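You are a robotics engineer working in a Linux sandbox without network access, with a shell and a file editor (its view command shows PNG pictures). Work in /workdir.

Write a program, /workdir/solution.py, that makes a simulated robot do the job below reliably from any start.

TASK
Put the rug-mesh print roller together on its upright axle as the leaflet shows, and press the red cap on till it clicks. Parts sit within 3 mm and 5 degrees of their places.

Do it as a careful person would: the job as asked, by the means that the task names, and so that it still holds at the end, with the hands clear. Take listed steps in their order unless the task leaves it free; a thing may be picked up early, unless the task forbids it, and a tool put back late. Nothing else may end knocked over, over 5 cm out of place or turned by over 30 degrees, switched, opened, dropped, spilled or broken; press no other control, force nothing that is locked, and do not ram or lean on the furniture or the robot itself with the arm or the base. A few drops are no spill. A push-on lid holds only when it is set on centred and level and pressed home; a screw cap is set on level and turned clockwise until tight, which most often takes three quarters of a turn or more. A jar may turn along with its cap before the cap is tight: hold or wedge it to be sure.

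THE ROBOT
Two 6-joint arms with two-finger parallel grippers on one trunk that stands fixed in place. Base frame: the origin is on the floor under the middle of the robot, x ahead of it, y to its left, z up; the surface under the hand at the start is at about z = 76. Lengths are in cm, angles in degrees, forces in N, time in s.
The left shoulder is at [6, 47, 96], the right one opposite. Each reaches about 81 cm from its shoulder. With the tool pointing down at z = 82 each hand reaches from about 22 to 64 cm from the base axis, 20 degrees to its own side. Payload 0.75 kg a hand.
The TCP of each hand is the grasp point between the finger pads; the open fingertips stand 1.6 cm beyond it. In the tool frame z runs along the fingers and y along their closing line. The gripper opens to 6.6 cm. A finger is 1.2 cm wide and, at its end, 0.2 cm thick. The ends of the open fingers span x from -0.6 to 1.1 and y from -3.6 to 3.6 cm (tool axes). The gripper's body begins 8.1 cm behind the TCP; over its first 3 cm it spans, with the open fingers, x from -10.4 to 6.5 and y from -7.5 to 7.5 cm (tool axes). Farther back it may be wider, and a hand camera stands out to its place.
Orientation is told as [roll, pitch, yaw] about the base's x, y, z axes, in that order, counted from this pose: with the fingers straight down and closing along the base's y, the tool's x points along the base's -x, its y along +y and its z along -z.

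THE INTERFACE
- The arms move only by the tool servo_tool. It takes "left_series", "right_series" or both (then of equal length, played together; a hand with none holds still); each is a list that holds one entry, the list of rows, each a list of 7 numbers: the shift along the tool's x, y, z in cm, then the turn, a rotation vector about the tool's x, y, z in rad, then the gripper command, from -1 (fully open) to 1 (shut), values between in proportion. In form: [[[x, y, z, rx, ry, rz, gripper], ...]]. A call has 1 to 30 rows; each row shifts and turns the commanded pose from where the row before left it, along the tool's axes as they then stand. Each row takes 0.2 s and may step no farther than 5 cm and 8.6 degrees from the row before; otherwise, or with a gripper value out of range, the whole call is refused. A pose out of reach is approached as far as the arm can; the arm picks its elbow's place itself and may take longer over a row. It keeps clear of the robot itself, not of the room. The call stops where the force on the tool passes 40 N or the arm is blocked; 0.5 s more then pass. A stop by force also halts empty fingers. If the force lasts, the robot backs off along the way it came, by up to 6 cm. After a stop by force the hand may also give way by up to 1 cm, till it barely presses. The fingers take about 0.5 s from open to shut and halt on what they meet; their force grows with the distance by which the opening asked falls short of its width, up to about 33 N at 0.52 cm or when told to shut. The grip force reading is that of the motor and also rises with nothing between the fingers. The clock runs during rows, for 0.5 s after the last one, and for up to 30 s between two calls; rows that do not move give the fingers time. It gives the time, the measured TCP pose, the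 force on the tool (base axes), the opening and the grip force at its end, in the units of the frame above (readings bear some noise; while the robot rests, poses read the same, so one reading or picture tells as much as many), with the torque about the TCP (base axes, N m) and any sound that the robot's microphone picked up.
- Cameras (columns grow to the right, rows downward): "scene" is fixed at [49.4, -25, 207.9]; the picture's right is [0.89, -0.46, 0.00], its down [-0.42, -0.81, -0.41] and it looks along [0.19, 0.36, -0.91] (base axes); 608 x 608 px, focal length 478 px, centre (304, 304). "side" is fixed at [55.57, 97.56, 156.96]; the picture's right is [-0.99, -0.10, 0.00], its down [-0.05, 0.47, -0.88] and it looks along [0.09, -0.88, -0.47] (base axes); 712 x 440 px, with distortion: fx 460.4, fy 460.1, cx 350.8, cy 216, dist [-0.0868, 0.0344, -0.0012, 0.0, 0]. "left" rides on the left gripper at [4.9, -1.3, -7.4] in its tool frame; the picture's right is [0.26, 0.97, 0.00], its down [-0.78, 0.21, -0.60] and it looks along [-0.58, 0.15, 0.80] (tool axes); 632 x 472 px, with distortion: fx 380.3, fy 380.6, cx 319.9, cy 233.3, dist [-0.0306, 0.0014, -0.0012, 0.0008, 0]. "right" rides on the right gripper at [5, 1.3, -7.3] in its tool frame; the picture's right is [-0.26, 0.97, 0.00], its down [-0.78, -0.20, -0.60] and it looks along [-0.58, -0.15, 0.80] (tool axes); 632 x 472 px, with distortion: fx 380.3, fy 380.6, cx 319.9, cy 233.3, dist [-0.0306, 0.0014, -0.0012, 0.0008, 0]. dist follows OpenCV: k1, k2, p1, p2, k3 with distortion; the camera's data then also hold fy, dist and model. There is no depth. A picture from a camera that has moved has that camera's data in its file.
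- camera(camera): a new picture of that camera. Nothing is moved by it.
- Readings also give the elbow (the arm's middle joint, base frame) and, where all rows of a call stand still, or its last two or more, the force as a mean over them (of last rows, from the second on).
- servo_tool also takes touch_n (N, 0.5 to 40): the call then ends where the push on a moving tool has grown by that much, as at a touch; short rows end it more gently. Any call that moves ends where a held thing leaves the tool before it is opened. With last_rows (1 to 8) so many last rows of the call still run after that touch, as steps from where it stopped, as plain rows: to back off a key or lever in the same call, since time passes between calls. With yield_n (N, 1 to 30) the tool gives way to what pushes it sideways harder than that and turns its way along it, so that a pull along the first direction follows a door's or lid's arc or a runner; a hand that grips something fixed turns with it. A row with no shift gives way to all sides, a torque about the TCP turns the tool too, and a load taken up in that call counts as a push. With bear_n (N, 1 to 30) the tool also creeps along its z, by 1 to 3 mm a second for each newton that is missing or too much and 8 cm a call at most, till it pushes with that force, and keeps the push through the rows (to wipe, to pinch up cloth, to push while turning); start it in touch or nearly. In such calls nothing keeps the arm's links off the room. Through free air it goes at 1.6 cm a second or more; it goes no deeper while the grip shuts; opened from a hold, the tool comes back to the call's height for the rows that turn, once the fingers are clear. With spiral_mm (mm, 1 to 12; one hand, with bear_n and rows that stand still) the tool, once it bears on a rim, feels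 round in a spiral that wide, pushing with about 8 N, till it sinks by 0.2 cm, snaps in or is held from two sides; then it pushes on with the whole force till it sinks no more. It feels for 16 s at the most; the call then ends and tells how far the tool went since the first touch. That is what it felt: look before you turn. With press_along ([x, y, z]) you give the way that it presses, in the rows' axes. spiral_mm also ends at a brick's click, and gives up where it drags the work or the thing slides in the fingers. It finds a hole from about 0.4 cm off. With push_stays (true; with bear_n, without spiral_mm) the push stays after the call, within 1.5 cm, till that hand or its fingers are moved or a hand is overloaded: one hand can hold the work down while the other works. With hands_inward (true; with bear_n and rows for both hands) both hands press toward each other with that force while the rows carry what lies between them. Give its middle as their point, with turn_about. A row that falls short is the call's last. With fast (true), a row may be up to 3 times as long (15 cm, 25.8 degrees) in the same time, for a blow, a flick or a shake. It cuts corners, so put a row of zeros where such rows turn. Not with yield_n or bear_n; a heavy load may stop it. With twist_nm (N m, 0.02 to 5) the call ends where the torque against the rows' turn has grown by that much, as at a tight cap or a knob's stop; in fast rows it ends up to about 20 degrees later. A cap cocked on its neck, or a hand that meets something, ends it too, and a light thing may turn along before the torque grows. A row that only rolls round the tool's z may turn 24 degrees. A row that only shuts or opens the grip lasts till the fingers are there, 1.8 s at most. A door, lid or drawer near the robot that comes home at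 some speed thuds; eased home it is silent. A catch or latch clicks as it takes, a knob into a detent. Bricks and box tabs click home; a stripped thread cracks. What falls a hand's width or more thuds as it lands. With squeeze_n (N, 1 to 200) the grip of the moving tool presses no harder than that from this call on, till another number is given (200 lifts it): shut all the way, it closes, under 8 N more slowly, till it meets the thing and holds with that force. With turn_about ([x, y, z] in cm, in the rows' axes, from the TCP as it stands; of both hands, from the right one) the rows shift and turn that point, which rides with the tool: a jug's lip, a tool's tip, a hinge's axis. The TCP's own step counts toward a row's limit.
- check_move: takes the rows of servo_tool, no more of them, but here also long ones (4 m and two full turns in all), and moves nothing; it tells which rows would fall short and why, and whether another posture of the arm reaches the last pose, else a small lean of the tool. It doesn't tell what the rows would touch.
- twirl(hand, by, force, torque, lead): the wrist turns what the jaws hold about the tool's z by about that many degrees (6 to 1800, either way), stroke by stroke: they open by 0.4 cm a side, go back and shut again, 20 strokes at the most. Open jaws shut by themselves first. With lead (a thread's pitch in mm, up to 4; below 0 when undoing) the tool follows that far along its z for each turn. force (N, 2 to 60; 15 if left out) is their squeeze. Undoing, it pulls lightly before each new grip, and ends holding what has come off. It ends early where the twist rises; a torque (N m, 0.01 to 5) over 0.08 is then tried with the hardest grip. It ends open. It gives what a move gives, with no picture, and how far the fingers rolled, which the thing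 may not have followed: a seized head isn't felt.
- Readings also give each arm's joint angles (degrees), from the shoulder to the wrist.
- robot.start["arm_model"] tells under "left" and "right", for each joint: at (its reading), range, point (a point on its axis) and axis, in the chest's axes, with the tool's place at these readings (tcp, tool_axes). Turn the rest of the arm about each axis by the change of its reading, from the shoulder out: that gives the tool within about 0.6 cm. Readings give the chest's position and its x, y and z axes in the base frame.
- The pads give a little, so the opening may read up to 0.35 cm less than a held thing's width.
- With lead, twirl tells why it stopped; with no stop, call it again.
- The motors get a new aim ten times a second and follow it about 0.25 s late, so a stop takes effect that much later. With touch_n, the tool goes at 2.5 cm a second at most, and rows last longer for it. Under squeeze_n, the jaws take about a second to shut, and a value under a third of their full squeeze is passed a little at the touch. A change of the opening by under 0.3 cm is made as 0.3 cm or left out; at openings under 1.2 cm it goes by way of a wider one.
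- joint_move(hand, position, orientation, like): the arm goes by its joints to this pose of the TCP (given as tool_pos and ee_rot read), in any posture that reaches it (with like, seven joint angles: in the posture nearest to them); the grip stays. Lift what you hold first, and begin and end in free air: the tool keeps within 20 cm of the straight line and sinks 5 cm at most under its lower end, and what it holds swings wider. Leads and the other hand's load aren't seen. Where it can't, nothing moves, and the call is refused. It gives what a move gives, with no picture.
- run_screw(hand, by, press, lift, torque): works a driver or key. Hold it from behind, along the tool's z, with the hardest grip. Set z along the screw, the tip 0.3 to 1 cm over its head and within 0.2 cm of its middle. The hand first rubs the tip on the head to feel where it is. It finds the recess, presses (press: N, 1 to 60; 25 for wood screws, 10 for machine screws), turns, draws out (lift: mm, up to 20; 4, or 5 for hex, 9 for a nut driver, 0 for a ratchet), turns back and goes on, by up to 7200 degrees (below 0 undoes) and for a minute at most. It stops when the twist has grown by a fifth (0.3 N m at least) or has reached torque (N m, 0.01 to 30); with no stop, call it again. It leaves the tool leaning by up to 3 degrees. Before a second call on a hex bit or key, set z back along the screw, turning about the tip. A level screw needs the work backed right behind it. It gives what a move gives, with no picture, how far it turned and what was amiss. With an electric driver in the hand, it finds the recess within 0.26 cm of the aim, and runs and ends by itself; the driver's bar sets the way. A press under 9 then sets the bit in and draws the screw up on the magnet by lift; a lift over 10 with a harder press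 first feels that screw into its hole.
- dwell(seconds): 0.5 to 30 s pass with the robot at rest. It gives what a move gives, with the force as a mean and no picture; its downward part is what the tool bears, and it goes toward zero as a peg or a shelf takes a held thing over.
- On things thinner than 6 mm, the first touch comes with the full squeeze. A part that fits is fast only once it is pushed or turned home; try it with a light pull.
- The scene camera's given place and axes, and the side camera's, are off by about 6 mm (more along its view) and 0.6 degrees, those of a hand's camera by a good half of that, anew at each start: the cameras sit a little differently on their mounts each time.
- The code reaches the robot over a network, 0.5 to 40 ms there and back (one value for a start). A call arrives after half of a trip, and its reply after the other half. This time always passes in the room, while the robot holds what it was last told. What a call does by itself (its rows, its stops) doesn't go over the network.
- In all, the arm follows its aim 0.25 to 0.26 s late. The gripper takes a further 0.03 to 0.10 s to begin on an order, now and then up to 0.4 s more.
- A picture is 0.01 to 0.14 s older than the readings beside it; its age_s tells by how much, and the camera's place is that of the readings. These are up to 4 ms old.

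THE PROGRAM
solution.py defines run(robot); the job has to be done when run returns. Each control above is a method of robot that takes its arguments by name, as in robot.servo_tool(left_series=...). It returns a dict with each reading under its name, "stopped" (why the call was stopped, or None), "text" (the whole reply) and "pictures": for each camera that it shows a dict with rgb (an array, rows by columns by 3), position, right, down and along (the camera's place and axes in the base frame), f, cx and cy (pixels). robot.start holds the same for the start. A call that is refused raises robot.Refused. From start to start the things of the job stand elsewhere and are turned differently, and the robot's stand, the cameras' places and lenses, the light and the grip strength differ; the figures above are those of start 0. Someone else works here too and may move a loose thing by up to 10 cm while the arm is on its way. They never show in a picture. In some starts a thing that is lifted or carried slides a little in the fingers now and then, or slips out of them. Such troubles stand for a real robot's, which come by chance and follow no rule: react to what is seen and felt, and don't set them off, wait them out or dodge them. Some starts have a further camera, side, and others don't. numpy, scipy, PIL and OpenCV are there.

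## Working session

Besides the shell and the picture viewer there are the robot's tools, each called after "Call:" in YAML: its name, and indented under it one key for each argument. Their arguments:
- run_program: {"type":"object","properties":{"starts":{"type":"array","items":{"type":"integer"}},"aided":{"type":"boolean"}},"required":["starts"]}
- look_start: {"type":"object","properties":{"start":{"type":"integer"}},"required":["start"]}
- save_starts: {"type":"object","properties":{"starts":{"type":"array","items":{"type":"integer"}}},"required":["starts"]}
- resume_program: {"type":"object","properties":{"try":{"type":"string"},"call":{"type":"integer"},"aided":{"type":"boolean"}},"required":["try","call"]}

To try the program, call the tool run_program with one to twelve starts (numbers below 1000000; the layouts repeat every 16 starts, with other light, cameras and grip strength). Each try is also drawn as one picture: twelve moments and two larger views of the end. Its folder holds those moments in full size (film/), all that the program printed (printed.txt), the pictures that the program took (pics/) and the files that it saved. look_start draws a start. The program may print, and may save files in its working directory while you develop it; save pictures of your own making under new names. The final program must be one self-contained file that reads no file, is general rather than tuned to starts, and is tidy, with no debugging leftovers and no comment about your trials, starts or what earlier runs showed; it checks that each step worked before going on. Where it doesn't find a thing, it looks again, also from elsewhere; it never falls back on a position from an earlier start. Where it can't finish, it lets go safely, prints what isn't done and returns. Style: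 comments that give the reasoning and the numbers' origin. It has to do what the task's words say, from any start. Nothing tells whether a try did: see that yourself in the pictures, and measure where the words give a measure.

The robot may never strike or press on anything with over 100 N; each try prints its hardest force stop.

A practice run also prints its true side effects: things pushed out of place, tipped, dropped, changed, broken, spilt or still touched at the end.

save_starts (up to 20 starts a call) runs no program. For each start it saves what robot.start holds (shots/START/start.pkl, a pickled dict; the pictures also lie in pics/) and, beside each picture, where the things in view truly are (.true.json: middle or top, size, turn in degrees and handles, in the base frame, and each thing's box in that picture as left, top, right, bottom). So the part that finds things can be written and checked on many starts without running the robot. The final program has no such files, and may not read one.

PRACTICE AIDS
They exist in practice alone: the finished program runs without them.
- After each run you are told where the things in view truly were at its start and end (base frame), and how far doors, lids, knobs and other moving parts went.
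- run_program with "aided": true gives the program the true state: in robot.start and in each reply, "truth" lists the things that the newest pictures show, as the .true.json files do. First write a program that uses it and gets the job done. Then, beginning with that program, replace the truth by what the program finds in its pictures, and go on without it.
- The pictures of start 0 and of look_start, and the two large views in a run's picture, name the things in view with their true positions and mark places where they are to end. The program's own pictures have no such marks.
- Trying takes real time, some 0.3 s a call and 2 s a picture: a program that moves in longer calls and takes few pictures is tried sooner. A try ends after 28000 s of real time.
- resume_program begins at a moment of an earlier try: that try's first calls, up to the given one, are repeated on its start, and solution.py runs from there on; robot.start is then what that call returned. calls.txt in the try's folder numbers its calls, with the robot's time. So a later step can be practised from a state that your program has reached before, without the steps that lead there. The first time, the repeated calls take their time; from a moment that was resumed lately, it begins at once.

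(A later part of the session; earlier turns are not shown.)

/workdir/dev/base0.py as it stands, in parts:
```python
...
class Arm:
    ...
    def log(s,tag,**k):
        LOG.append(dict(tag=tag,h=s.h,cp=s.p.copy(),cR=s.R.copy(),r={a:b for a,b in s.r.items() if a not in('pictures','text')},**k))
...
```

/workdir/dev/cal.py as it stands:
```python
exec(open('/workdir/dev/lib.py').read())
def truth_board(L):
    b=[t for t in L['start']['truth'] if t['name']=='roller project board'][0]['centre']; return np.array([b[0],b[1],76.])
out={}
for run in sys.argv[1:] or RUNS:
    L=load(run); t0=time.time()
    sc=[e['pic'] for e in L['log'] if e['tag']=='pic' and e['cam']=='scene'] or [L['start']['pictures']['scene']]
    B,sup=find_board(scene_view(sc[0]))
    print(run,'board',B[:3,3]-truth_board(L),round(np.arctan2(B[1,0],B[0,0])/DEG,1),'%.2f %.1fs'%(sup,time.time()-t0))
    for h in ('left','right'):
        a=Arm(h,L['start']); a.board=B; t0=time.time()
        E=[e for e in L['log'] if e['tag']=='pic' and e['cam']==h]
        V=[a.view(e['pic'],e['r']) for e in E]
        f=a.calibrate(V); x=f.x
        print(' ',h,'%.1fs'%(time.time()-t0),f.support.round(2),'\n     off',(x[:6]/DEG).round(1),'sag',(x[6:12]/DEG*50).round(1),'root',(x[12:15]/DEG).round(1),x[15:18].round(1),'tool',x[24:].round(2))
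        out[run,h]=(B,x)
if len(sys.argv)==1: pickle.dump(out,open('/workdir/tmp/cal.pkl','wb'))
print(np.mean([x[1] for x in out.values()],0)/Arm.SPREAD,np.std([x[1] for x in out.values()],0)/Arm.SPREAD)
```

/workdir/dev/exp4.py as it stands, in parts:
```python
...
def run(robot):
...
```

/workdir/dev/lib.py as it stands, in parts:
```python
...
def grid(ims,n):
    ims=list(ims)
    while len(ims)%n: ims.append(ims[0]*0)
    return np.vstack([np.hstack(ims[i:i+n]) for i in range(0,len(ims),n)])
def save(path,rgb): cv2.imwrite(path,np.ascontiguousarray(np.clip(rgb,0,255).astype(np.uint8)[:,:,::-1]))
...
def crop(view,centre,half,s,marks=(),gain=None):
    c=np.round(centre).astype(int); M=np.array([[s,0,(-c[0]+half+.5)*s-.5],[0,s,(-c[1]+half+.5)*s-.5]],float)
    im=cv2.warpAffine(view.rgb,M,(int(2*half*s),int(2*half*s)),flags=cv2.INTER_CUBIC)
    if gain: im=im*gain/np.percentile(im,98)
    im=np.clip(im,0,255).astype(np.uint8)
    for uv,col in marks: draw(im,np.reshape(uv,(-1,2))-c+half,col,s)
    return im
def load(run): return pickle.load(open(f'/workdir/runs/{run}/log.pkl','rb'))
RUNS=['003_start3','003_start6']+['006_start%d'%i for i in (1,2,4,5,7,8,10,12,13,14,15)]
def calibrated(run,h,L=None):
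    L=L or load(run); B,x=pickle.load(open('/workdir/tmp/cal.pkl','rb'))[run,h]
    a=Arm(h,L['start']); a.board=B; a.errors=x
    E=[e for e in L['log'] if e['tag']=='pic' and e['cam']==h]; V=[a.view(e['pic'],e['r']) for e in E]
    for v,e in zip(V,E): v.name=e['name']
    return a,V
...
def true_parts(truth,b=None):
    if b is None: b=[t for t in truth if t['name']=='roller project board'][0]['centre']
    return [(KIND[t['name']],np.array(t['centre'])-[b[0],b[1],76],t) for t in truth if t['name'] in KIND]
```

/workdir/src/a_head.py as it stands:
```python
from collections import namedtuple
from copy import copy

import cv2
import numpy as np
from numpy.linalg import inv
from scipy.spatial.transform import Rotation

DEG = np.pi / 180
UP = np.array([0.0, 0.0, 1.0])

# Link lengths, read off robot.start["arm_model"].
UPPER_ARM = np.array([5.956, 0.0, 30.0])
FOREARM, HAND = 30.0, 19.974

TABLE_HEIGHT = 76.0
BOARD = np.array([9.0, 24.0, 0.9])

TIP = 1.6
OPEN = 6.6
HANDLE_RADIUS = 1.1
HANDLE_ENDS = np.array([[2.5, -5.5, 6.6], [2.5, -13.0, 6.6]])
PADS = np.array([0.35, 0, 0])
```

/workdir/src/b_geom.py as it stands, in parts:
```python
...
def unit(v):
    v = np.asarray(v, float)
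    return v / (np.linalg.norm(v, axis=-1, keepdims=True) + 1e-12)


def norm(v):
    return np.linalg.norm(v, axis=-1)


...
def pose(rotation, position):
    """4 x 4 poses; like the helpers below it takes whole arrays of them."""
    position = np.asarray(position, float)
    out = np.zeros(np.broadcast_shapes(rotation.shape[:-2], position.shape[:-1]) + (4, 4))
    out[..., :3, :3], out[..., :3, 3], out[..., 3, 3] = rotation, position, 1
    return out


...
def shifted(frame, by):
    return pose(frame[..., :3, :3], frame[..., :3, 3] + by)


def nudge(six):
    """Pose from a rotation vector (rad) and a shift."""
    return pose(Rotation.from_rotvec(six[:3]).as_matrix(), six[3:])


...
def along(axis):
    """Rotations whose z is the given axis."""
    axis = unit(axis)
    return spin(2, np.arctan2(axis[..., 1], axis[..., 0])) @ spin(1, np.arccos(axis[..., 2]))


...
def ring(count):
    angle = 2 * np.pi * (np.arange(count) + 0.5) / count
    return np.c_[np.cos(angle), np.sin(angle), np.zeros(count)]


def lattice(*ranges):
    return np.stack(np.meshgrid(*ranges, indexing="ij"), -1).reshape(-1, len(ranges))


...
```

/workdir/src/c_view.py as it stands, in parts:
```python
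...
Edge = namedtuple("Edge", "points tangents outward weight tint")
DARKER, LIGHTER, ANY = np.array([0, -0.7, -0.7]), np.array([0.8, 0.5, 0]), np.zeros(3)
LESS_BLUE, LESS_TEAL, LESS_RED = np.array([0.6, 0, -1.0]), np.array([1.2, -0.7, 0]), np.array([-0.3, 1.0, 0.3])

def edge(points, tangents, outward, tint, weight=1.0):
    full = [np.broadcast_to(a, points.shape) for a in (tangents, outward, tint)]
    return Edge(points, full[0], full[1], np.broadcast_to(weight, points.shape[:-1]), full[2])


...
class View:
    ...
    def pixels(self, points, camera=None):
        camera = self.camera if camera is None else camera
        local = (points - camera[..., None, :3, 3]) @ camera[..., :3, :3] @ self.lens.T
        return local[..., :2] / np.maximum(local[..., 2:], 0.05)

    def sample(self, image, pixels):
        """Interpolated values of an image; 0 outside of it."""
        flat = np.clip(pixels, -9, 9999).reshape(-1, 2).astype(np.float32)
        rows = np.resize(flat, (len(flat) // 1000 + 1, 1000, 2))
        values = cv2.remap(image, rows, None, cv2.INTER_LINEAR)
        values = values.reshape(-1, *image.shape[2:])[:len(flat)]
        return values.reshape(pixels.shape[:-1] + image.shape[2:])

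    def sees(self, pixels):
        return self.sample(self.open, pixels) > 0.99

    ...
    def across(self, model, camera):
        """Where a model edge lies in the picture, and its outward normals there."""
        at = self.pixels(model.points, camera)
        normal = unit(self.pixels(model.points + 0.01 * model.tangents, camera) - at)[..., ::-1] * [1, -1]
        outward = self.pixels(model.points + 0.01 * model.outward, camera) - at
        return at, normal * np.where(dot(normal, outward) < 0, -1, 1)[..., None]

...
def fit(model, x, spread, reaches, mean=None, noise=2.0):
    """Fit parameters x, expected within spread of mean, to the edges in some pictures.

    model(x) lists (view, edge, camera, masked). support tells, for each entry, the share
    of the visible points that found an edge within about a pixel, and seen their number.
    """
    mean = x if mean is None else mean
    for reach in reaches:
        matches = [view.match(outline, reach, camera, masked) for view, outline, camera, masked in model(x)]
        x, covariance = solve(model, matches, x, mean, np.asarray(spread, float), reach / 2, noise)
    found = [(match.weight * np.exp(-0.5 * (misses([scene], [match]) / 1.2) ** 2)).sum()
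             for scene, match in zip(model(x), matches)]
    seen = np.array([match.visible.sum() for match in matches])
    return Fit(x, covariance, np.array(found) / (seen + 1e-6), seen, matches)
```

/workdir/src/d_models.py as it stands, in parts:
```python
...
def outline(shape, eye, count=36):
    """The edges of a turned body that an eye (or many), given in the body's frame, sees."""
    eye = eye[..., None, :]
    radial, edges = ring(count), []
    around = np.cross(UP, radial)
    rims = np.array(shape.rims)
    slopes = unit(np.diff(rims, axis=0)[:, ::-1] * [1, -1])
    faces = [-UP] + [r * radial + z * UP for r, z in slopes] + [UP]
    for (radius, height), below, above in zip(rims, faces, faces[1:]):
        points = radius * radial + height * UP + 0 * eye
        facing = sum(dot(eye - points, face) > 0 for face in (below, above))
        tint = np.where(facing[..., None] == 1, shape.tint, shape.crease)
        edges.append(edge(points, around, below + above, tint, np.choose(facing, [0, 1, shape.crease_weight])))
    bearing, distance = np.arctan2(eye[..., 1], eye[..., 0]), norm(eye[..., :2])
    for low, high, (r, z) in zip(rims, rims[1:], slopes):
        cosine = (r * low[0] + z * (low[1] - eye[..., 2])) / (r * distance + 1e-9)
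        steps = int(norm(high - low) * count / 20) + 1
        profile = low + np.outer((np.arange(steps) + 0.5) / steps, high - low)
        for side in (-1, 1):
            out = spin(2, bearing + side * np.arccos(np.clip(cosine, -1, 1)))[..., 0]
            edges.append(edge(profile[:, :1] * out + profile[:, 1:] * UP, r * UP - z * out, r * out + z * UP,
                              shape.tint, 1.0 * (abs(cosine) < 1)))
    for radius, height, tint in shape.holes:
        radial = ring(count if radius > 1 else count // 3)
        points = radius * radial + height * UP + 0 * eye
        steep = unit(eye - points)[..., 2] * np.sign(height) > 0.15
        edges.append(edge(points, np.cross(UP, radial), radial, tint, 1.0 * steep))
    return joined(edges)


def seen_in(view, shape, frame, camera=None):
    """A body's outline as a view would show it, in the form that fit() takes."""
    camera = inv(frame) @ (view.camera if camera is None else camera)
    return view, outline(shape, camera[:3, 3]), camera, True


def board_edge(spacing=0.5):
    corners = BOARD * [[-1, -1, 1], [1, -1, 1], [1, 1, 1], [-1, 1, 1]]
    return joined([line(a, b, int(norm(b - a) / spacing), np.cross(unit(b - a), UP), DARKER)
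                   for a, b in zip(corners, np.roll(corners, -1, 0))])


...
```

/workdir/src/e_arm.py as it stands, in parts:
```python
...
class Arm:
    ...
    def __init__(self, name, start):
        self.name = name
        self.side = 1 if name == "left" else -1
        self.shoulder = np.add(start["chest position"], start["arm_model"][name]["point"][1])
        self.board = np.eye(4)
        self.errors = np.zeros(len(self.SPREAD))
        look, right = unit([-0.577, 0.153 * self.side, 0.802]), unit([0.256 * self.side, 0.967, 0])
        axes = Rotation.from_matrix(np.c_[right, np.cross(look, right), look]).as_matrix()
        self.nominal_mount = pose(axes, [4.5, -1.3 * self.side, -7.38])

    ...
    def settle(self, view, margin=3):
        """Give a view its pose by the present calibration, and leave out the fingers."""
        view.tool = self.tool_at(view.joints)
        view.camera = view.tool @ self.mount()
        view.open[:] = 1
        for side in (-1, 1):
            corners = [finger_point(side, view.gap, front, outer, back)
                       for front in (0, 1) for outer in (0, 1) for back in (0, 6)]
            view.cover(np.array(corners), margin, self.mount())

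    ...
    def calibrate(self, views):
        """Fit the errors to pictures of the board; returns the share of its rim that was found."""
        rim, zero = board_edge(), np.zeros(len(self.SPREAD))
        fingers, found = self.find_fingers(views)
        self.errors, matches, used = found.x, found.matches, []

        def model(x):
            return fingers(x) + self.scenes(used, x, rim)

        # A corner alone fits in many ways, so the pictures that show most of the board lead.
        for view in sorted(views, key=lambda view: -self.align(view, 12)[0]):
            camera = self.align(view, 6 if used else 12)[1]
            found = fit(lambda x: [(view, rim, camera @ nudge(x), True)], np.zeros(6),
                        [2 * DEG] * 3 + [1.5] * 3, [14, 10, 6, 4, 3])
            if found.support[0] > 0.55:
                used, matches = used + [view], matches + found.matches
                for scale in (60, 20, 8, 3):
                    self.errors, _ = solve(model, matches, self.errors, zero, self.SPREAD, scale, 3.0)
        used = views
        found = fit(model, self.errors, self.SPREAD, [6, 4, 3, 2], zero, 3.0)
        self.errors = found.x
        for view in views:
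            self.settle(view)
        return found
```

```bash
cd /workdir; python - <<'E'
s=open('src/e_arm.py').read()
s=s.replace("[2 * DEG] * 3 + [1.5] * 3, [14, 10, 6, 4, 3])","[2 * DEG] * 3 + [1.5] * 3, [20, 16, 12, 8, 5, 3])")
s=s.replace("self.SPREAD, [6, 4, 3, 2], zero, 3.0)","self.SPREAD, [14, 10, 6, 4, 3, 2], zero, 3.0)")
open('src/e_arm.py','w').write(s)
s=open('src/c_view.py').read()
s=s.replace("np.asarray(spread, float), reach / 2, noise)","np.asarray(spread, float), 0.8 * reach, noise)")
open('src/c_view.py','w').write(s)
s=open('src/d_models.py').read()
s=s.replace("steps = int(norm(high - low) * count / 20) + 1","steps = count // 4 if shape.rims[-1][1] > 2 else 2")
open('src/d_models.py','w').write(s)
s=open('dev/cal.py').read()
s=s.replace("out[run,h]=(B,x)","out[run,h]=(B,x); print('SUM',run[4:],h[0],'%.2f %.2f %.2f'%(f.support[0],f.support[1:].min(),f.support[1:].mean()))")
open('dev/cal.py','w').write(s)
E
python dev/cal.py > tmp/cal.txt; grep SUM tmp/cal.txt | tr '\n' ' '; python /tmp/b.py
```

```text
SUM start3 l 0.98 0.63 0.84 SUM start3 r 0.97 0.75 0.91 SUM start6 l 0.98 0.68 0.82 SUM start6 r 0.98 0.67 0.91 SUM start1 l 0.97 0.76 0.90 SUM start1 r 0.98 0.67 0.82 SUM start2 l 0.98 0.77 0.87 SUM start2 r 0.99 0.78 0.88 SUM start4 l 0.98 0.81 0.89 SUM start4 r 0.98 0.79 0.89 SUM start5 l 0.98 0.70 0.84 SUM start5 r 0.95 0.68 0.82 SUM start7 l 0.98 0.68 0.86 SUM start7 r 0.99 0.76 0.87 SUM start8 l 0.98 0.62 0.74 SUM start8 r 0.99 0.67 0.83 SUM start10 l 0.99 0.74 0.86 SUM start10 r 0.98 0.76 0.84 SUM start12 l 0.98 0.68 0.82 SUM start12 r 0.97 0.73 0.81 SUM start13 l 0.97 0.63 0.83 SUM start13 r 0.99 0.82 0.90 SUM start14 l 0.97 0.79 0.87 SUM start14 r 0.97 0.73 0.88 SUM start15 l 0.98 0.71 0.86 SUM start15 r 0.98 0.89 0.92 disc 16 med [ 0.012 -0.012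  0.075  1.942  0.364  0.419  0.921] 
    sd [0.026 0.03  0.029 0.007 0.013 0.015 0.068] min sup 0.725006581947748
core 13 med [ 0.001 -0.019  0.091  1.687  2.977  0.474  0.925] 
    sd [0.013 0.023 0.025 0.007 0.01  0.008 0.036] min sup 0.8355188176026743
sleeve 8 med [ 0.002 -0.018  0.122  1.913  2.88   1.752  0.766] 
    sd [0.015 0.028 0.071 0.008 0.068 0.012 0.024] min sup 0.7233681218708683
cap 9 med [ 0.013 -0.016  0.137  0.834  0.325  0.496  0.746  0.958] 
    sd [0.021 0.039 0.026 0.003 0.013 0.017 0.016 0.077] min sup 0.7418283148967699
axle 15 med [ 2.516  3.486  2.517  3.479  2.733 11.34   0.293  0.707  0.153  0.682] 
    sd [0.02  0.037 0.028 0.03  0.063 0.028 0.006 0.014 0.011 0.154] min sup 0.4614852222960625
[[ 2.516  3.466  2.53   3.483  2.601 11.288  0.293  0.7    0.18   0.533]
 [ 2.527  3.493  2.53   3.479  2.733 11.322  0.292  0.718  0.153  0.656]
 [ 2.503  3.468  2.503  3.482  2.745 11.375  0.301  0.707  0.15   0.71 ]
 [ 2.553  3.538  2.519  3.492  2.67  11.319  0.29   0.76   0.163  0.929]
 [ 2.537  3.417  2.552  3.44   2.656 11.338  0.3    0.707  0.148  0.674]
 [ 2.51   3.487  2.459  3.461  2.751 11.36   0.286  0.71   0.15   0.852]
 [ 2.495  3.455  2.495  3.46   2.747 11.369  0.293  0.705  0.156  0.868]
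 [ 2.53   3.396  2.502  3.399  2.601 11.307  0.29   0.7    0.178  0.504]
 [ 2.502  3.476  2.488  3.486  2.737 11.35   0.292  0.706  0.15   0.682]
 [ 2.542  3.498  2.546  3.478  2.699 11.313  0.291  0.707  0.151  0.852]
 [ 2.502  3.486  2.517  3.491  2.604 11.349  0.293  0.701  0.176  0.49 ]
 [ 2.499  3.464  2.499  3.47   2.793 11.384  0.299  0.707  0.148  0.76 ]
 [ 2.538  3.54   2.544  3.542  2.72  11.32   0.301  0.708  0.148  0.461]
 [ 2.478  3.488  2.455  3.458  2.794 11.377  0.277  0.709  0.156  0.84 ]
 [ 2.52   3.494  2.518  3.494  2.745 11.34   0.296  0.706  0.153  0.509]]
```

```bash
cd /workdir; python - <<'E'
s=open('src/d_models.py').read()
s=s.replace('''    corners = BOARD * [[-1, -1, 1], [1, -1, 1], [1, 1, 1], [-1, 1, 1]]''','''    corners = BOARD * [[-1, -1, 1], [1, -1, 1], [1, 1, 1], [-1, 1, 1]] - 0.08 * UP''')
open('src/d_models.py','w').write(s)
E
python dev/cal.py > tmp/cal.txt
cat >> dev/lib.py <<'E'
def rect(v,origin,ex,ey,nx,ny,s):
    u=np.arange(int(nx*s))/s; w=np.arange(int(ny*s))/s
    P=np.array(origin,float)+u[None,:,None]*np.array(ex,float)+w[:,None,None]*np.array(ey,float)
    return v.sample(v.rgb,v.pixels(P)).clip(0,255).astype(np.uint8)
E
cat > /tmp/a.py <<'E'
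exec(open('dev/lib.py').read())
VV=[]
for run in ('003_start3','003_start6'):
  for h in ('left','right'): VV+=calibrated(run,h)[1][:9]
def med(z,x0,y0,nx,ny,s,V):
    ims=[]
    for v in V:
        u=np.arange(int(nx*s))/s; w=np.arange(int(ny*s))/s
        P=np.array([x0,y0,z])+u[:,None,None]*np.array([1,0,0])+w[None,:,None]*np.array([0,1,0]); uv=v.pixels(P)
        im=v.sample(v.rgb,uv); im[~v.sees(uv)]=np.nan; ims.append(im)
    im=np.nan_to_num(np.nanmedian(ims,0)).astype(np.uint8)
    for x in range(int(np.ceil(x0)),int(x0+nx)):
        for y in range(int(np.ceil(y0)),int(y0+ny)): 
            r=1 if x%5==0 and y%5==0 else 0
            im[int((x-x0)*s)-r:int((x-x0)*s)+1+r,int((y-y0)*s)-r:int((y-y0)*s)+1+r]=(0,0,255)
    cv2.putText(im,'z=%.1f x0=%g y0=%g'%(z,x0,y0),(5,15),0,.5,(0,0,0),1)
    return im
import warnings; warnings.simplefilter('ignore')
a=med(1.2,-10,-25,20,50,30,VV)
b=np.hstack([med(2.0,-2,-4,9,10,50,VV),med(4.7,-2,-4,9,10,50,VV),med(7.1,-2,-15,9,10,50,VV)])
save('tmp/g.png',np.vstack([a,b]))
E
python /tmp/a.py
```

```text
(no output)
```

View /workdir/tmp/g.png

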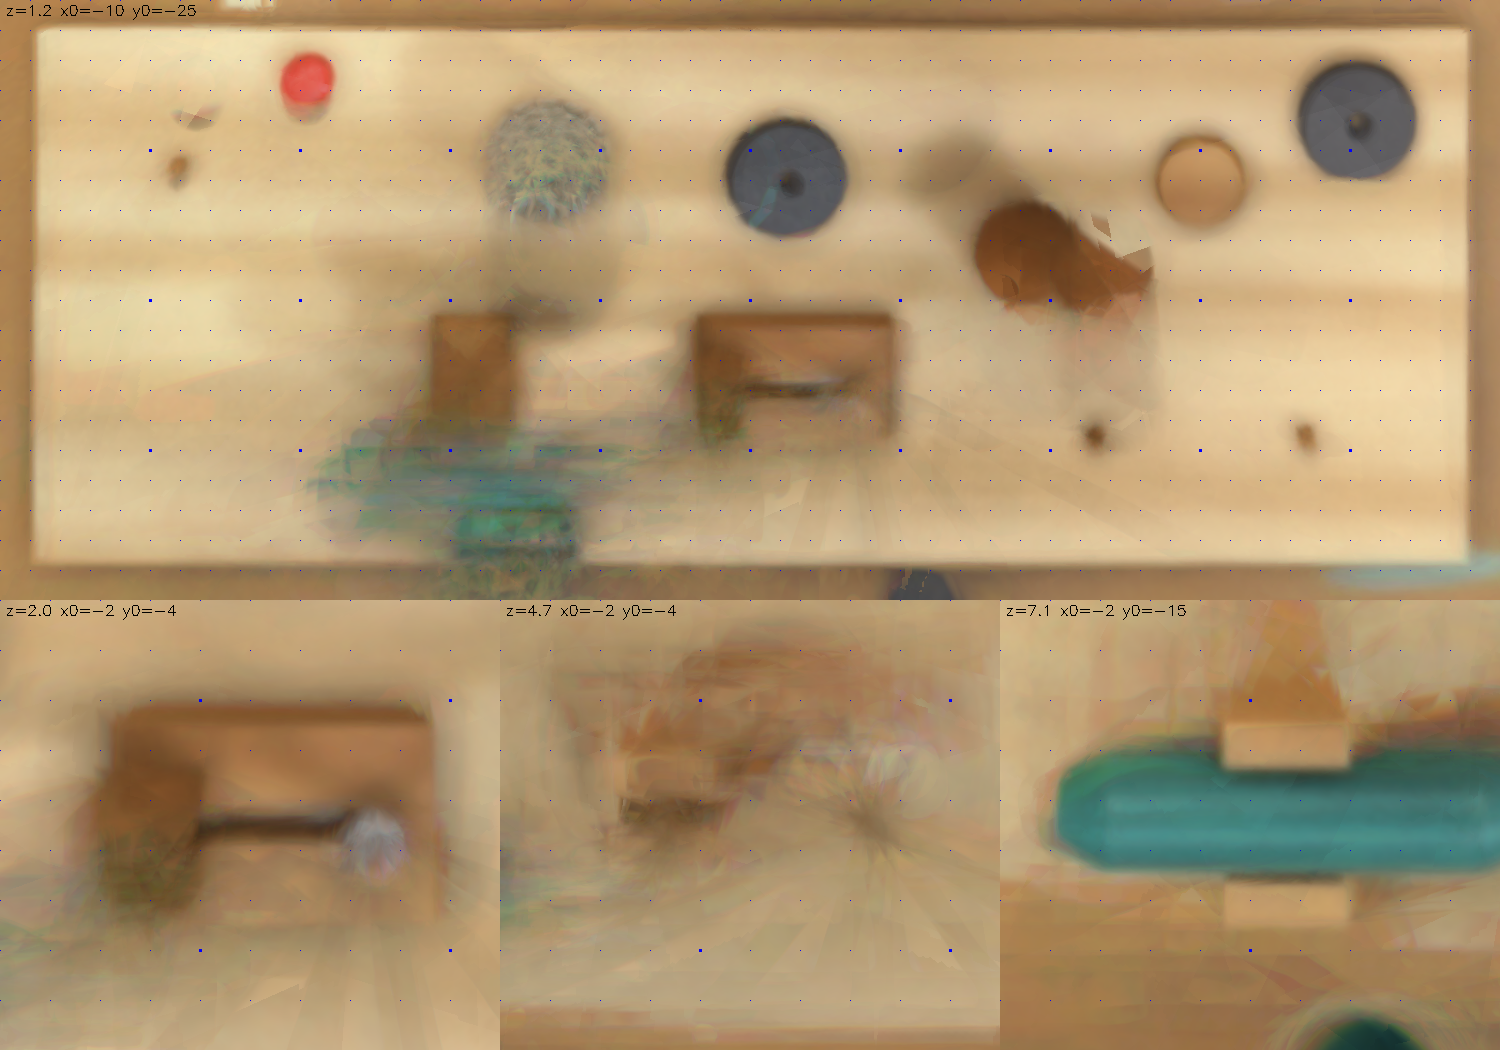

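```bash
cd /workdir; cat > /tmp/a.py <<'E'
exec(open('dev/lib.py').read())
VV=[]
for run in ('003_start3','006_start4','006_start7'):
  for h in ('left','right'): VV+=calibrated(run,h)[1]
def box(lo,hi):
    c=lattice([lo[0],hi[0]],[lo[1],hi[1]],[lo[2],hi[2]]); return np.vstack([np.linspace(a,b,30) for a in c for b in c if (a!=b).sum()==1 and a.sum()<b.sum()])
def cyl(x,y,r,z0,z1): return np.vstack([ring(40)*r+[x,y,z] for z in (z0,z1)])
O={'boss':cyl(-4,15,1.45,.9,1.7),'peg':cyl(4.5,11.5,.27,.9,1.9),'peg2':cyl(-4.5,-19,.25,.9,1.9),'plate':np.vstack([box([.45,-1.75,.9],[4.55,4.75,2]),box([1.1,-1.6,2],[3.9,.05,4.7])]),'cradle':box([.4,-10.55,.9],[4.55,-8,7.1])}
ims=[]
for k,P in O.items():
    c=P.mean(0); W=[v for v in VV if v.sees(v.pixels(P)).all() and norm(v.camera[:3,3]-c)<36]
    W.sort(key=lambda v:unit(v.camera[:3,3]-c)[2]+norm(v.camera[:3,3]-c)/100)
    for v in (W[0],W[len(W)//4],W[len(W)//2]):
        uv=v.pixels(P); half=int(np.ptp(uv,axis=0).max()/2+8)
        im=crop(v,(uv.max(0)+uv.min(0))/2,half,150/half,[(uv,(0,0,255))]); ims.append(cv2.resize(im,(300,300)))
save('tmp/g.png',grid(ims,6))
E
python /tmp/a.py
```

```text
(no output)
```

View /workdir/tmp/g.png

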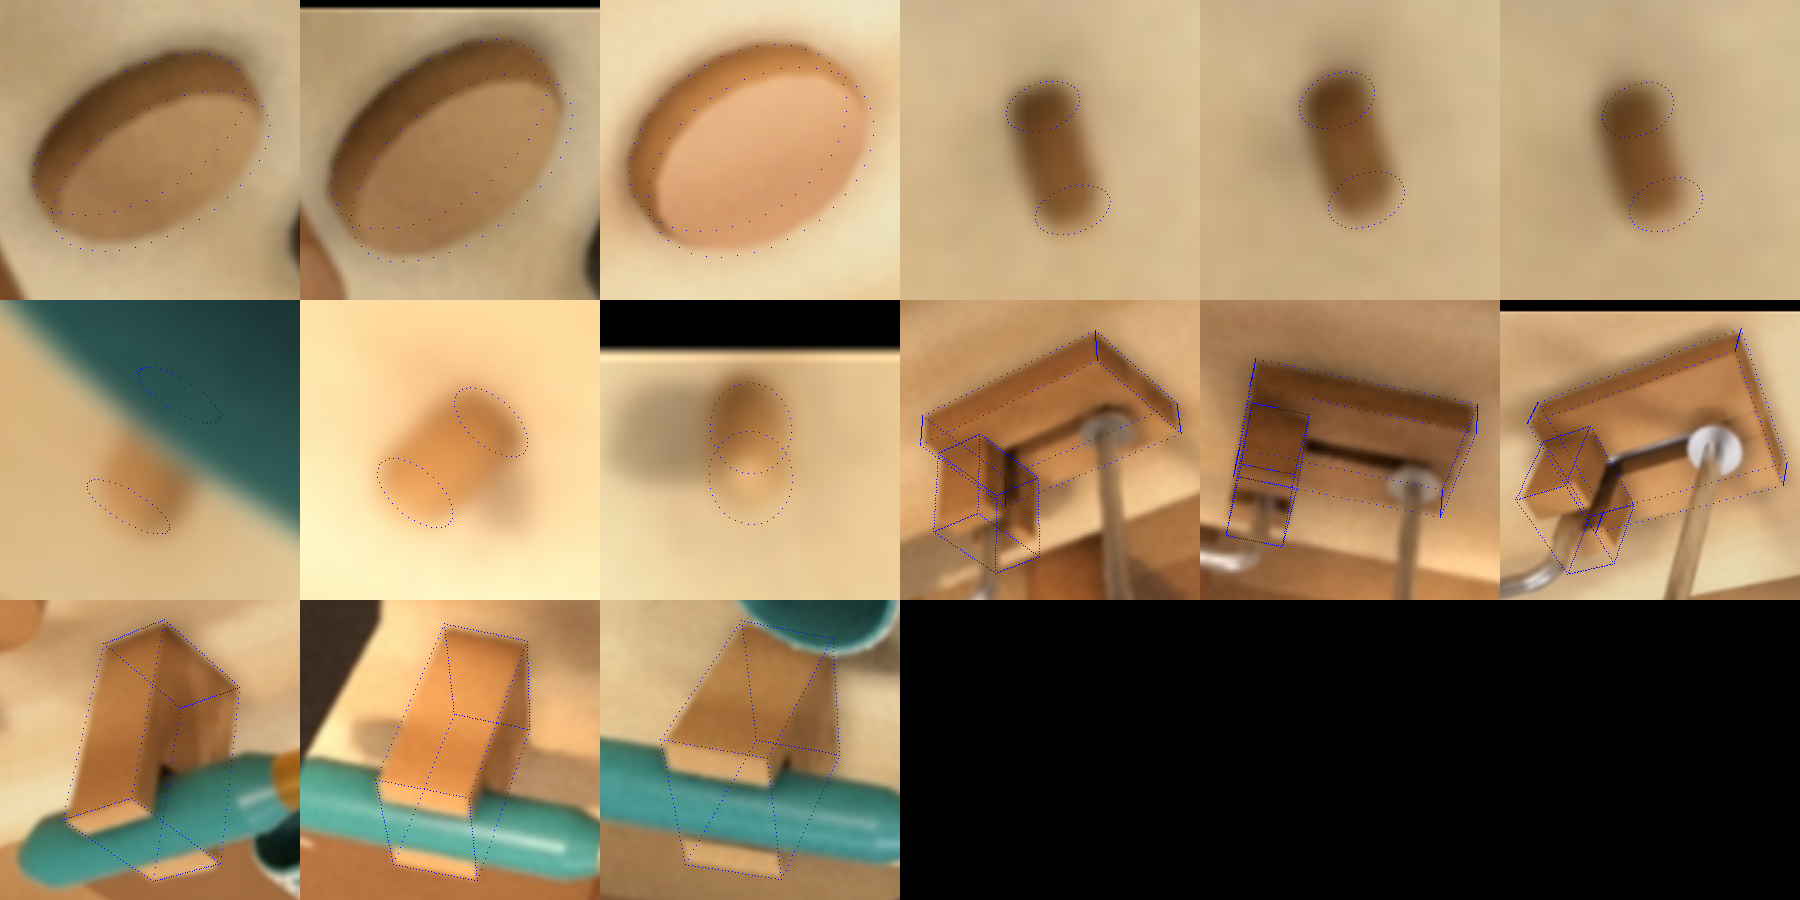

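```bash
cd /workdir; cat > /tmp/a.py <<'E'
exec(open('dev/lib.py').read())
S={}
def feat(c,w):
    l=np.log((c+10)/(w+10)); return np.array([l[...,0]-l[...,1],l[...,1]-l[...,2],l[...,1]]).T
for run in RUNS:
  L=load(run); P=true_parts(L['start']['truth'])
  for h in ('left','right'):
    a,V=calibrated(run,h,L)
    for v in V[:9]:
        uv=v.pixels(lattice(np.arange(-8,9,1.),np.arange(-23,24,1.),[.9])); ok=v.sees(uv)
        if ok.sum()<30: continue
        w=np.median(v.sample(v.rgb,uv[ok]),0); S.setdefault('white',[]).append(np.r_[np.log(w[0]/w[1]),np.log(w[1]/w[2]),w[1]])
        bl=cv2.GaussianBlur(v.rgb,(0,0),2)
        for k,c,t in P+[('table',np.array([11,-13,0.]),0),('mat',np.array([17,0,0.]),0),('cradle',np.array([2.5,-9.3,3]),0),('table',np.array([-11,-13,0.]),0)]:
            r={'disc':1.2,'cap':.3}.get(k,.9); e=along(v.camera[:3,3]-c); Q=c+ring(8)@e.T*r*([1,1,.3] if k=='disc' else 1)
            uv=v.pixels(Q)
            if v.sees(uv).all(): S.setdefault(k,[]).append(np.median(feat(v.sample(bl,uv),w),0))
for k,s in S.items(): print(k,len(s),*np.percentile(s,[3,15,50,85,97],axis=0).T.round(2))
E
python /tmp/a.py
```

```text
white 205 [0.06 0.12 0.17 0.22 0.26] [0.24 0.27 0.3  0.36 0.38] [136.47 156.67 184.72 216.11 240.63]
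disc 222 [-0.16 -0.14 -0.11 -0.06  0.02] [-0.3  -0.28 -0.26 -0.22 -0.13] [-1.11 -1.   -0.84 -0.66 -0.52]
core 144 [0.19 0.23 0.29 0.34 0.39] [0.15 0.21 0.31 0.37 0.4 ] [-1.03 -0.93 -0.69 -0.42 -0.18]
sleeve 112 [-0.43 -0.35 -0.21 -0.15  0.01] [-0.19 -0.16 -0.12 -0.06  0.08] [-1.67 -1.03 -0.5  -0.19 -0.04]
table 189 [-0.55  0.04  0.11  0.15  0.22] [-0.15  0.02  0.12  0.2   0.22] [-0.64 -0.43 -0.29 -0.19 -0.12]
mat 137 [0.11 0.15 0.18 0.21 0.3 ] [0.05 0.1  0.16 0.2  0.23] [-0.68 -0.6  -0.5  -0.38 -0.3 ]
cradle 133 [-0.6  -0.24  0.18  0.25  0.33] [-0.2  -0.06  0.23  0.31  0.34] [-0.86 -0.75 -0.6  -0.33 -0.13]
cap 114 [-0.05  0.67  0.73  0.79  0.87] [-0.16 -0.12 -0.1  -0.06 -0.02] [-1.07 -0.97 -0.84 -0.67 -0.51]
```

```bash
cd /workdir; python - <<'E'
s=open('src/a_head.py').read()
s+='''
# How red, green and blue change on the way out of a body; all zeros stands for any change.
DARKER, LIGHTER, ANY = np.array([0, -0.7, -0.7]), np.array([0.8, 0.5, 0]), np.zeros(3)
LESS_BLUE, LESS_TEAL, LESS_RED = np.array([0.6, 0, -1]), np.array([1.2, -0.7, 0]), np.array([-0.3, 1, 0.3])

Shape = namedtuple("Shape", "radius half rims holes tint crease crease_weight hue hue_spread")
SHAPES = {
    "disc": Shape(1.95, 0.4, [(1.943, -0.365), (1.943, 0.365)], [(0.42, z, LIGHTER) for z in (-0.38, 0.38)],
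                  LIGHTER, ANY, 0.3, (-0.11, -0.26), (0.1, 0.1)),
    "core": Shape(1.7, 3.0, [(1.69, -2.98), (1.69, 2.98)], [(0.475, z, LIGHTER) for z in (-3, 3)],
                  ANY, ANY, 1.0, (0.32, 0.34), (0.12, 0.14)),
    "sleeve": Shape(2.02, 2.95, [(1.915, -2.95), (1.915, 2.95)], [(1.75, z, -DARKER) for z in (-2.95, 2.95)],
                    LESS_TEAL, LESS_TEAL, 1.0, (-0.32, -0.12), (0.2, 0.12)),
    "cap": Shape(0.85, 0.75, [(0.835, -0.75), (0.835, 0.3), (0.5, 0.72)], [(0.33, -0.75, LIGHTER)],
                 LESS_RED, ANY, 0.0, (0.75, -0.1), (0.25, 0.2)),
}
'''
open('src/a_head.py','w').write(s)
s=open('src/c_view.py').read()
i=s.index('DARKER, LIGHTER, ANY ='); j=s.index('\n\ndef edge(')
s=s[:i]+s[j:]
open('src/c_view.py','w').write(s)
s=open('src/e_arm.py').read()
s=s.replace('''        self.errors = np.zeros(len(self.SPREAD))
        look''','''        self.errors = np.zeros(len(self.SPREAD))
        self.board_hue = np.zeros(2)
        look''')
s=s.replace('''        view.open[:] = 1
''','''        view.board_hue = self.board_hue
        view.open[:] = 1
''')
s=s.replace('''        self.errors = found.x
        for view in views:
            self.settle(view)
''','''        self.errors = found.x
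        self.board_hue[:] = np.median(np.concatenate([board_hues(view) for view in views]), 0)
        for view in views:
            self.settle(view)
''')
s=s.replace('''        self.board_hue[:] = np.median(np.concatenate([board_hues(view) for view in views]), 0)
        for view in views:
            self.settle(view)
''','''        for view in views:
            self.settle(view)
        self.board_hue[:] = np.median(np.concatenate([board_hues(view) for view in views]), 0)
''')
open('src/e_arm.py','w').write(s)
s=open('dev/lib.py').read()
s=s.replace("    for v,e in zip(V,E): v.name","    a.board_hue[:]=np.median(np.concatenate([board_hues(v) for v in V]),0)\n    for v,e in zip(V,E): v.name")
open('dev/lib.py','w').write(s)
E
cat > src/f_parts.py <<'E'


# ---------------------------------------------------------------- finding the parts

class Part:
    """A loose part: its kind, the pose of its middle (z along its axis), and how well it was seen."""

    def __init__(self, kind, frame, merit=0.0):
        self.kind, self.shape, self.frame, self.merit = kind, SHAPES[kind], frame, merit

    @property
    def centre(self):
        return self.frame[:3, 3]

    @property
    def axis(self):
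        return self.frame[:3, 2]


def hue(rgb):
    """Log ratios red / green and green / blue; they stay the same in shade and at any exposure."""
    return -np.diff(np.log(rgb + 10), axis=-1)


def board_hues(view):
    at = view.pixels(lattice(np.arange(-8, 9.0), np.arange(-23, 24.0), BOARD[2:]))
    return hue(view.sample(view.rgb, at[view.sees(at)]))


def likeness(view, shape):
    """An image of how much each spot has a part's colour. The board's hue takes out the colour cast."""
    hues = hue(cv2.GaussianBlur(view.rgb, (0, 0), 2.5)) - view.board_hue
    return np.exp(-0.5 * (((hues - shape.hue) / shape.hue_spread) ** 2).sum(-1)).astype(np.float32)


def floor_height(points):
    return BOARD[2] * (abs(points[..., :2]) < BOARD[:2]).all(-1)


def resting(shape, spots, axes):
    """Poses of a part that rests at these spots with these axes."""
    height = shape.half * abs(axes[..., 2]) + shape.radius * norm(axes[..., :2])
    return pose(along(axes), spots * [1, 1, 0] + (floor_height(spots) + height)[..., None] * UP)


def colour_scores(shape, views, images, centres):
    """How much the pictures show a part's colour round these centres."""
    total, count = 0, 0.5
    for view, image in zip(views, images):
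        spread = ring(6) @ view.camera[:3, :3].T * 0.5 * shape.radius
        spread[:, 2] *= min(1, shape.half / shape.radius)
        at = view.pixels(centres[..., None, :] + spread)
        seen = view.sees(at)
        total, count = total + (view.sample(image, at) * seen).mean(-1), count + seen.mean(-1)
    return total / count


def outline_scores(shape, views, frames):
    """How much contrast the pictures have across a part's outline, for many poses of it."""
    total, count = 0, 10
    for view in views:
        cameras = inv(frames) @ view.camera
        model = outline(shape._replace(holes=[]), cameras[:, :3, 3], 12)
        at, normal = view.across(model, cameras)
        inner, outer = (view.sample(view.rgb, at + step * normal) for step in (-3.5, 3.5))
        change = (outer - inner) / (inner + outer + 40).mean(-1, keepdims=True) * 2
        strength = np.where(model.tint.any(-1), dot(change, model.tint), norm(change))
        weight = model.weight * view.sees(at - 4 * normal) * view.sees(at + 4 * normal)
        total, count = total + (weight * np.clip(strength / 0.3, -1, 1)).sum(-1), count + weight.sum(-1)
    return total / count


def moved(frame, x):
    """A part's pose after a shift and a tilt about its own x and y."""
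    return shifted(frame @ nudge(np.r_[x[3:5], np.zeros(4)]), x[:3])


def refine(part, views, reaches=(10, 8, 6, 4, 3, 2), shift=0.6, tilt=15 * DEG):
    """Fit a part's pose to its outline. Its merit is the share of the outline that is really there."""
    found = fit(lambda x: [seen_in(view, part.shape, moved(part.frame, x)) for view in views],
                np.zeros(5), [shift] * 3 + [tilt] * 2, reaches)
    return Part(part.kind, moved(part.frame, found.x), (found.support * found.seen).sum() / (found.seen.sum() + 10))


def search(kind, views, spots):
    """Places where a part of this kind may be, best first: by colour, by contrast, then by a fit."""
    shape = SHAPES[kind]
    images = [likeness(view, shape) for view in views]
    level = ring(12) if kind == "cap" else ring(24)[:12]
    axes = np.vstack([UP, unit(ring(6) * 0.33 + UP), level] + [-UP] * (kind == "cap"))
    frames = []
    for group in (axes[abs(axes[:, 2]) > 0.5], level):
        colour = colour_scores(shape, views, images, resting(shape, spots, group[0])[:, :3, 3])
        best = np.argsort(-colour)[:min(250, (colour > 0.15).sum())]
        frames.append(resting(shape, spots[best, None], group).reshape(-1, 4, 4))
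    frames = np.concatenate(frames)
    frames = frames[fixture_distance(frames[:, :3, 3]) > 0.5 * min(shape.radius, shape.half)]
    if not len(frames):
        return []
    scores = outline_scores(shape, views, frames) * np.sqrt(colour_scores(shape, views, images, frames[:, :3, 3]))
    found = []
    while len(found) < 6 and scores.max() > 0.12:
        frame = frames[scores.argmax()]
        alike = abs(frames[:, :3, 2] @ frame[:3, 2] - 1) < 0.5 if kind == "cap" else True
        scores[(norm(frames[:, :3, 3] - frame[:3, 3]) < shape.radius) & alike] = 0
        near = [view for view in views if view.sees(view.pixels(frame[None, :3, 3] + 2 * ring(6))).any()]
        part = refine(Part(kind, frame), near or views)
        part.merit *= min(1, colour_scores(shape, views, images, part.centre) / 0.4)
        found.append(part)
    return sorted(found, key=lambda part: -part.merit)
E
cat >> src/a_head.py <<'E'

AXLE = np.array([2.5, 3.5, 0.0])
COLLAR_TOP, AXLE_TOP = 2.65, 11.26
# Lowest and highest corner of: plate, posts, wire, handle, its cradle.
BLOCKS = np.array([[[0.45, -1.75, 0], [4.55, 4.75, 2.0]], [[1.1, -1.6, 0], [3.9, 0.05, 4.7]],
                   [[2.2, -3.3, 4.7], [2.8, -0.3, 6.9]], [[1.4, -13.9, 5.5], [3.6, -3.2, 7.7]],
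                   [[0.4, -10.55, 0], [4.55, -8.0, 7.1]]])
# x, y, radius and top of: the boss and the three pegs.
POSTS = [(-4, 15, 1.45, 1.6), (4.5, 11.5, 0.27, 1.9), (4.5, 18.5, 0.27, 1.9), (-4.5, -19, 0.27, 1.9)]
E
cat > src/g_room.py <<'E'


# ---------------------------------------------------------------- clearances

def box_distance(points, low, high):
    beyond = np.maximum(low - points, points - high)
    return norm(np.maximum(beyond, 0)) + np.minimum(beyond.max(-1), 0)


def rod_distance(points, radius, low, high):
    """Distance from an upright cylinder on the z axis."""
    return box_distance(np.stack([norm(points[..., :2]), points[..., 2]], -1),
                        np.array([-radius, low]), np.array([radius, high]))


def fixture_distance(points):
    return np.min([box_distance(points, *block) for block in BLOCKS], 0)
E
cat > dev/det.py <<'E'
exec(open('/workdir/dev/lib.py').read())
spots=lattice(np.arange(-15,22,.5),np.arange(-34,34,.5),[0])
for run in sys.argv[1:] or RUNS[2:]:
    L=load(run); P=true_parts(L['start']['truth']); V=[v for h in ('left','right') for v in calibrated(run,h,L)[1] if v.name=='survey']
    print(run,len(V))
    for k in SHAPES:
        t0=time.time(); F=search(k,V,spots); T=[(c,t) for kk,c,t in P if kk==k]; s=''
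        for f in F[:4]:
            c,t=min(T,key=lambda a:norm(a[0]-f.centre)); e=norm(c-f.centre)
            s+=(' [%.2f e%.2f t%.0f/%d]'%(f.merit,e,np.arccos(f.axis[2])/DEG,t['tilt'])) if e<1.5 else ' (%.2f %.0f,%.0f)'%(f.merit,*f.centre[:2])
        print('  ',k,'%.0fs'%(time.time()-t0),s)
E
python dev/det.py
```

```text
006_start1 9
   disc 2s  [0.89 e0.07 t1/0] [0.89 e0.06 t1/0] [0.89 e0.05 t1/0] (0.32 3,8)
   core 3s  [0.88 e0.03 t0/0] (0.36 -10,-8) (0.32 -10,-8) (0.27 -8,-7)
   sleeve 1s  [0.65 e0.08 t14/14]
   cap 2s  [0.74 e0.07 t2/0] [0.68 e0.23 t88/0] [0.60 e0.23 t93/0] [0.60 e0.07 t92/0]
006_start2 9
   disc 3s  [0.89 e0.03 t1/0] [0.83 e0.03 t1/0] [0.83 e0.02 t0/0] (0.32 7,-2)
   core 3s  [0.92 e0.03 t0/0] (0.35 -5,-8) (0.33 -8,-7) (0.31 -8,-7)
   sleeve 2s  [0.72 e0.32 t11/14] (0.39 8,28) (0.38 8,30) (0.32 9,25)
   cap 2s  [0.90 e0.08 t5/0] [0.73 e0.26 t91/0] [0.71 e0.14 t89/0] [0.71 e0.36 t176/0]
006_start4 9
   disc 3s  [0.91 e0.05 t1/0] [0.82 e0.08 t14/15] [0.41 e1.25 t3/0] (0.28 8,12)
   core 3s  [0.85 e0.10 t1/0] [0.58 e0.50 t9/0] (0.40 12,-3) (0.39 9,-3)
   sleeve 2s  [0.66 e0.26 t3/0] (0.42 11,27) (0.37 12,28) (0.31 12,24)
   cap 3s  [0.94 e0.09 t1/0] [0.76 e0.16 t86/0] [0.75 e0.25 t93/0] [0.74 e0.35 t179/0]
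006_start5 9
   disc 2s  [0.65 e0.09 t1/0] (0.23 9,13)
   core 4s  [0.84 e0.08 t0/0] (0.40 5,9) [0.38 e1.31 t22/0] (0.34 5,10)
   sleeve 2s  [0.68 e0.12 t1/0] [0.36 e1.26 t21/0]
   cap 3s  [0.75 e0.16 t0/0] [0.59 e0.25 t177/0] [0.59 e0.16 t93/0] [0.58 e0.15 t89/0]
006_start7 10
   disc 3s  [0.90 e0.04 t1/0] [0.89 e0.07 t21/22] (0.27 -7,9) (0.24 -6,10)
   core 4s  [0.92 e0.03 t0/0] (0.39 16,-15) (0.33 -6,-7) (0.24 -8,-8)
   sleeve 4s  [0.54 e0.18 t93/90] [0.37 e1.35 t76/90] (0.29 12,-10) (0.25 10,-10)
   cap 3s  [0.88 e0.07 t0/0] [0.71 e0.23 t89/0] [0.71 e0.32 t179/0] [0.70 e0.20 t90/0]
006_start8 9
   disc 3s  [0.91 e0.05 t22/23] [0.90 e0.03 t0/0] [0.90 e0.03 t0/0] (0.31 7,12)
   core 3s  [0.93 e0.01 t0/0] [0.35 e1.05 t25/0] (0.29 -2,9) (0.28 -1,7)
   sleeve 3s  [0.73 e0.11 t1/0] [0.53 e1.07 t17/0] (0.29 7,24) (0.27 6,20)
   cap 3s  [0.95 e0.09 t1/0] [0.77 e0.17 t87/0] [0.76 e0.33 t179/0] [0.74 e0.17 t89/0]
006_start10 10
   disc 2s  [0.87 e0.08 t16/16] [0.80 e0.05 t1/0] (0.23 -10,-6) (0.16 -10,-2)
   core 3s  [0.89 e0.02 t0/0] [0.89 e0.02 t0/0] (0.38 7,3) (0.38 10,3)
   sleeve 2s  [0.78 e0.05 t1/0] (0.22 -8,-15) (0.20 -5,-14) (0.12 3,-12)
   cap 4s  [0.87 e0.13 t2/0] [0.70 e0.12 t89/0] [0.70 e0.31 t180/0] [0.69 e0.19 t95/0]
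006_start12 7
   disc 2s  [0.77 e0.04 t15/14] [0.42 e0.13 t15/16] (0.24 -11,9) (0.20 -12,6)
   core 3s  [0.88 e0.03 t0/0] [0.71 e0.23 t4/0] (0.44 7,3) [0.37 e1.22 t25/0]
   sleeve 1s  [0.79 e0.08 t2/0] (0.21 -9,-2) (0.20 -8,-0)
   cap 2s  [0.69 e0.18 t5/0] [0.61 e0.18 t86/0] [0.60 e0.10 t89/0] [0.57 e0.17 t95/0]
006_start13 10
   disc 3s  [0.90 e0.04 t1/0] [0.85 e0.08 t1/0] (0.32 -8,0) [0.25 e1.43 t88/0]
   core 3s  [0.83 e0.07 t90/90] (0.40 14,8) (0.36 14,10) (0.36 16,8)
   sleeve 2s  [0.75 e0.11 t1/0] [0.35 e1.24 t20/0] [0.28 e1.30 t10/0]
   cap 4s  [0.88 e0.06 t2/0] [0.77 e0.28 t89/0] [0.72 e0.16 t88/0] [0.72 e0.18 t90/0]
006_start14 9
   disc 3s  [0.92 e0.03 t2/0] [0.80 e0.15 t13/15] (0.33 -12,19) (0.15 -4,1)
   core 4s  [0.93 e0.01 t0/0] [0.41 e1.02 t23/0] (0.38 -0,-9) (0.34 -1,-7)
   sleeve 3s  [0.44 e0.11 t0/0] (0.15 4,-7) (0.14 4,-12) (0.13 10,32)
   cap 4s  [0.74 e0.09 t85/86] [0.69 e0.18 t94/86] [0.67 e0.30 t18/86] [0.55 e0.20 t98/86]
006_start15 10
   disc 4s  [0.91 e0.03 t1/0] [0.77 e0.11 t18/18] (0.30 -1,1) (0.28 -4,1)
   core 4s  [0.81 e0.04 t89/90] (0.47 14,12) [0.39 e1.21 t109/90] (0.39 14,14)
   sleeve 3s  [0.77 e0.09 t1/0] (0.22 -6,9) (0.19 -8,10) (0.18 -9,9)
   cap 4s  [0.94 e0.08 t2/0] [0.78 e0.26 t86/0] [0.74 e0.35 t179/0] [0.74 e0.07 t92/0]
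```

```bash
cd /workdir; df -h . | tail -1; ls runs/006_start4 runs/006_start4/pics | head -30; head -5 runs/006_start4/calls.txt | cut -c1-200; python -c "
import pickle; L=pickle.load(open('runs/006_start4/log.pkl','rb')); print(L['start']['text'][:1500]); print([k for k in L['log'][3]['r']])"
```

```text
/dev/vda        252G  2.0G   80G   3% /
runs/006_start4:
calls.txt
film
film.png
log.pkl
pics
printed.txt
solution.py

runs/006_start4/pics:
000_left.json
000_left.png
000_right.json
000_right.png
000_scene.json
000_scene.png
000_side.json
000_side.png
003_scene.json
003_scene.png
005_left.json
005_left.png
007_left.json
007_left.png
010_left.json
010_left.png
012_left.json
012_left.png
015_left.json
015_left.png
1 2.0 s servo_tool
2 3.8 s servo_tool
3 3.8 s camera
4 5.9 s servo_tool
5 6.0 s camera
time_s: 0.0
left_tool_pos: [31.36, 16.46, 106.76]
left_ee_rot: [0.9, 0.8, -0.2]
left_contact_force: [0.2, 0.3, 0.0]
left_torque: [-0.03, -0.01, 0.03]
left_finger_gap: 6.59
left_grip_force: 0.1
left_joint angles: [50.3, 8.3, 0.0, 78.1, 0.1, 94.8, 50.0]
left_elbow: [12.49, 39.22, 124.79]
right_tool_pos: [33.31, -11.59, 102.45]
right_ee_rot: [-0.9, 0.8, 0.4]
right_contact_force: [0.1, 0.7, 1.0]
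right_torque: [0.04, 0.03, 0.02]
right_finger_gap: 6.59
right_grip_force: 0.1
right_joint angles: [52.3, 18.5, 0.0, 71.8, 0.1, 91.0, 51.8]
right_elbow: [15.3, -35.01, 122.58]
chest position: [-0.0, -0.0, 95.99]
chest axes: [[1.0, 0.0, 0.0], [0.0, 1.0, 0.0], [0.0, 0.0, 1.0]]
['stopped', 'time_s', 'left_tool_pos', 'left_ee_rot', 'left_contact_force', 'left_torque', 'left_finger_gap', 'left_grip_force', 'left_joint angles', 'left_elbow', 'right_tool_pos', 'right_ee_rot', 'right_contact_force', 'right_torque', 'right_finger_gap', 'right_grip_force', 'right_joint angles', 'right_elbow', "left joints allow a turn about the tool's z of", 'chest position', 'chest axes', 'truth']
```

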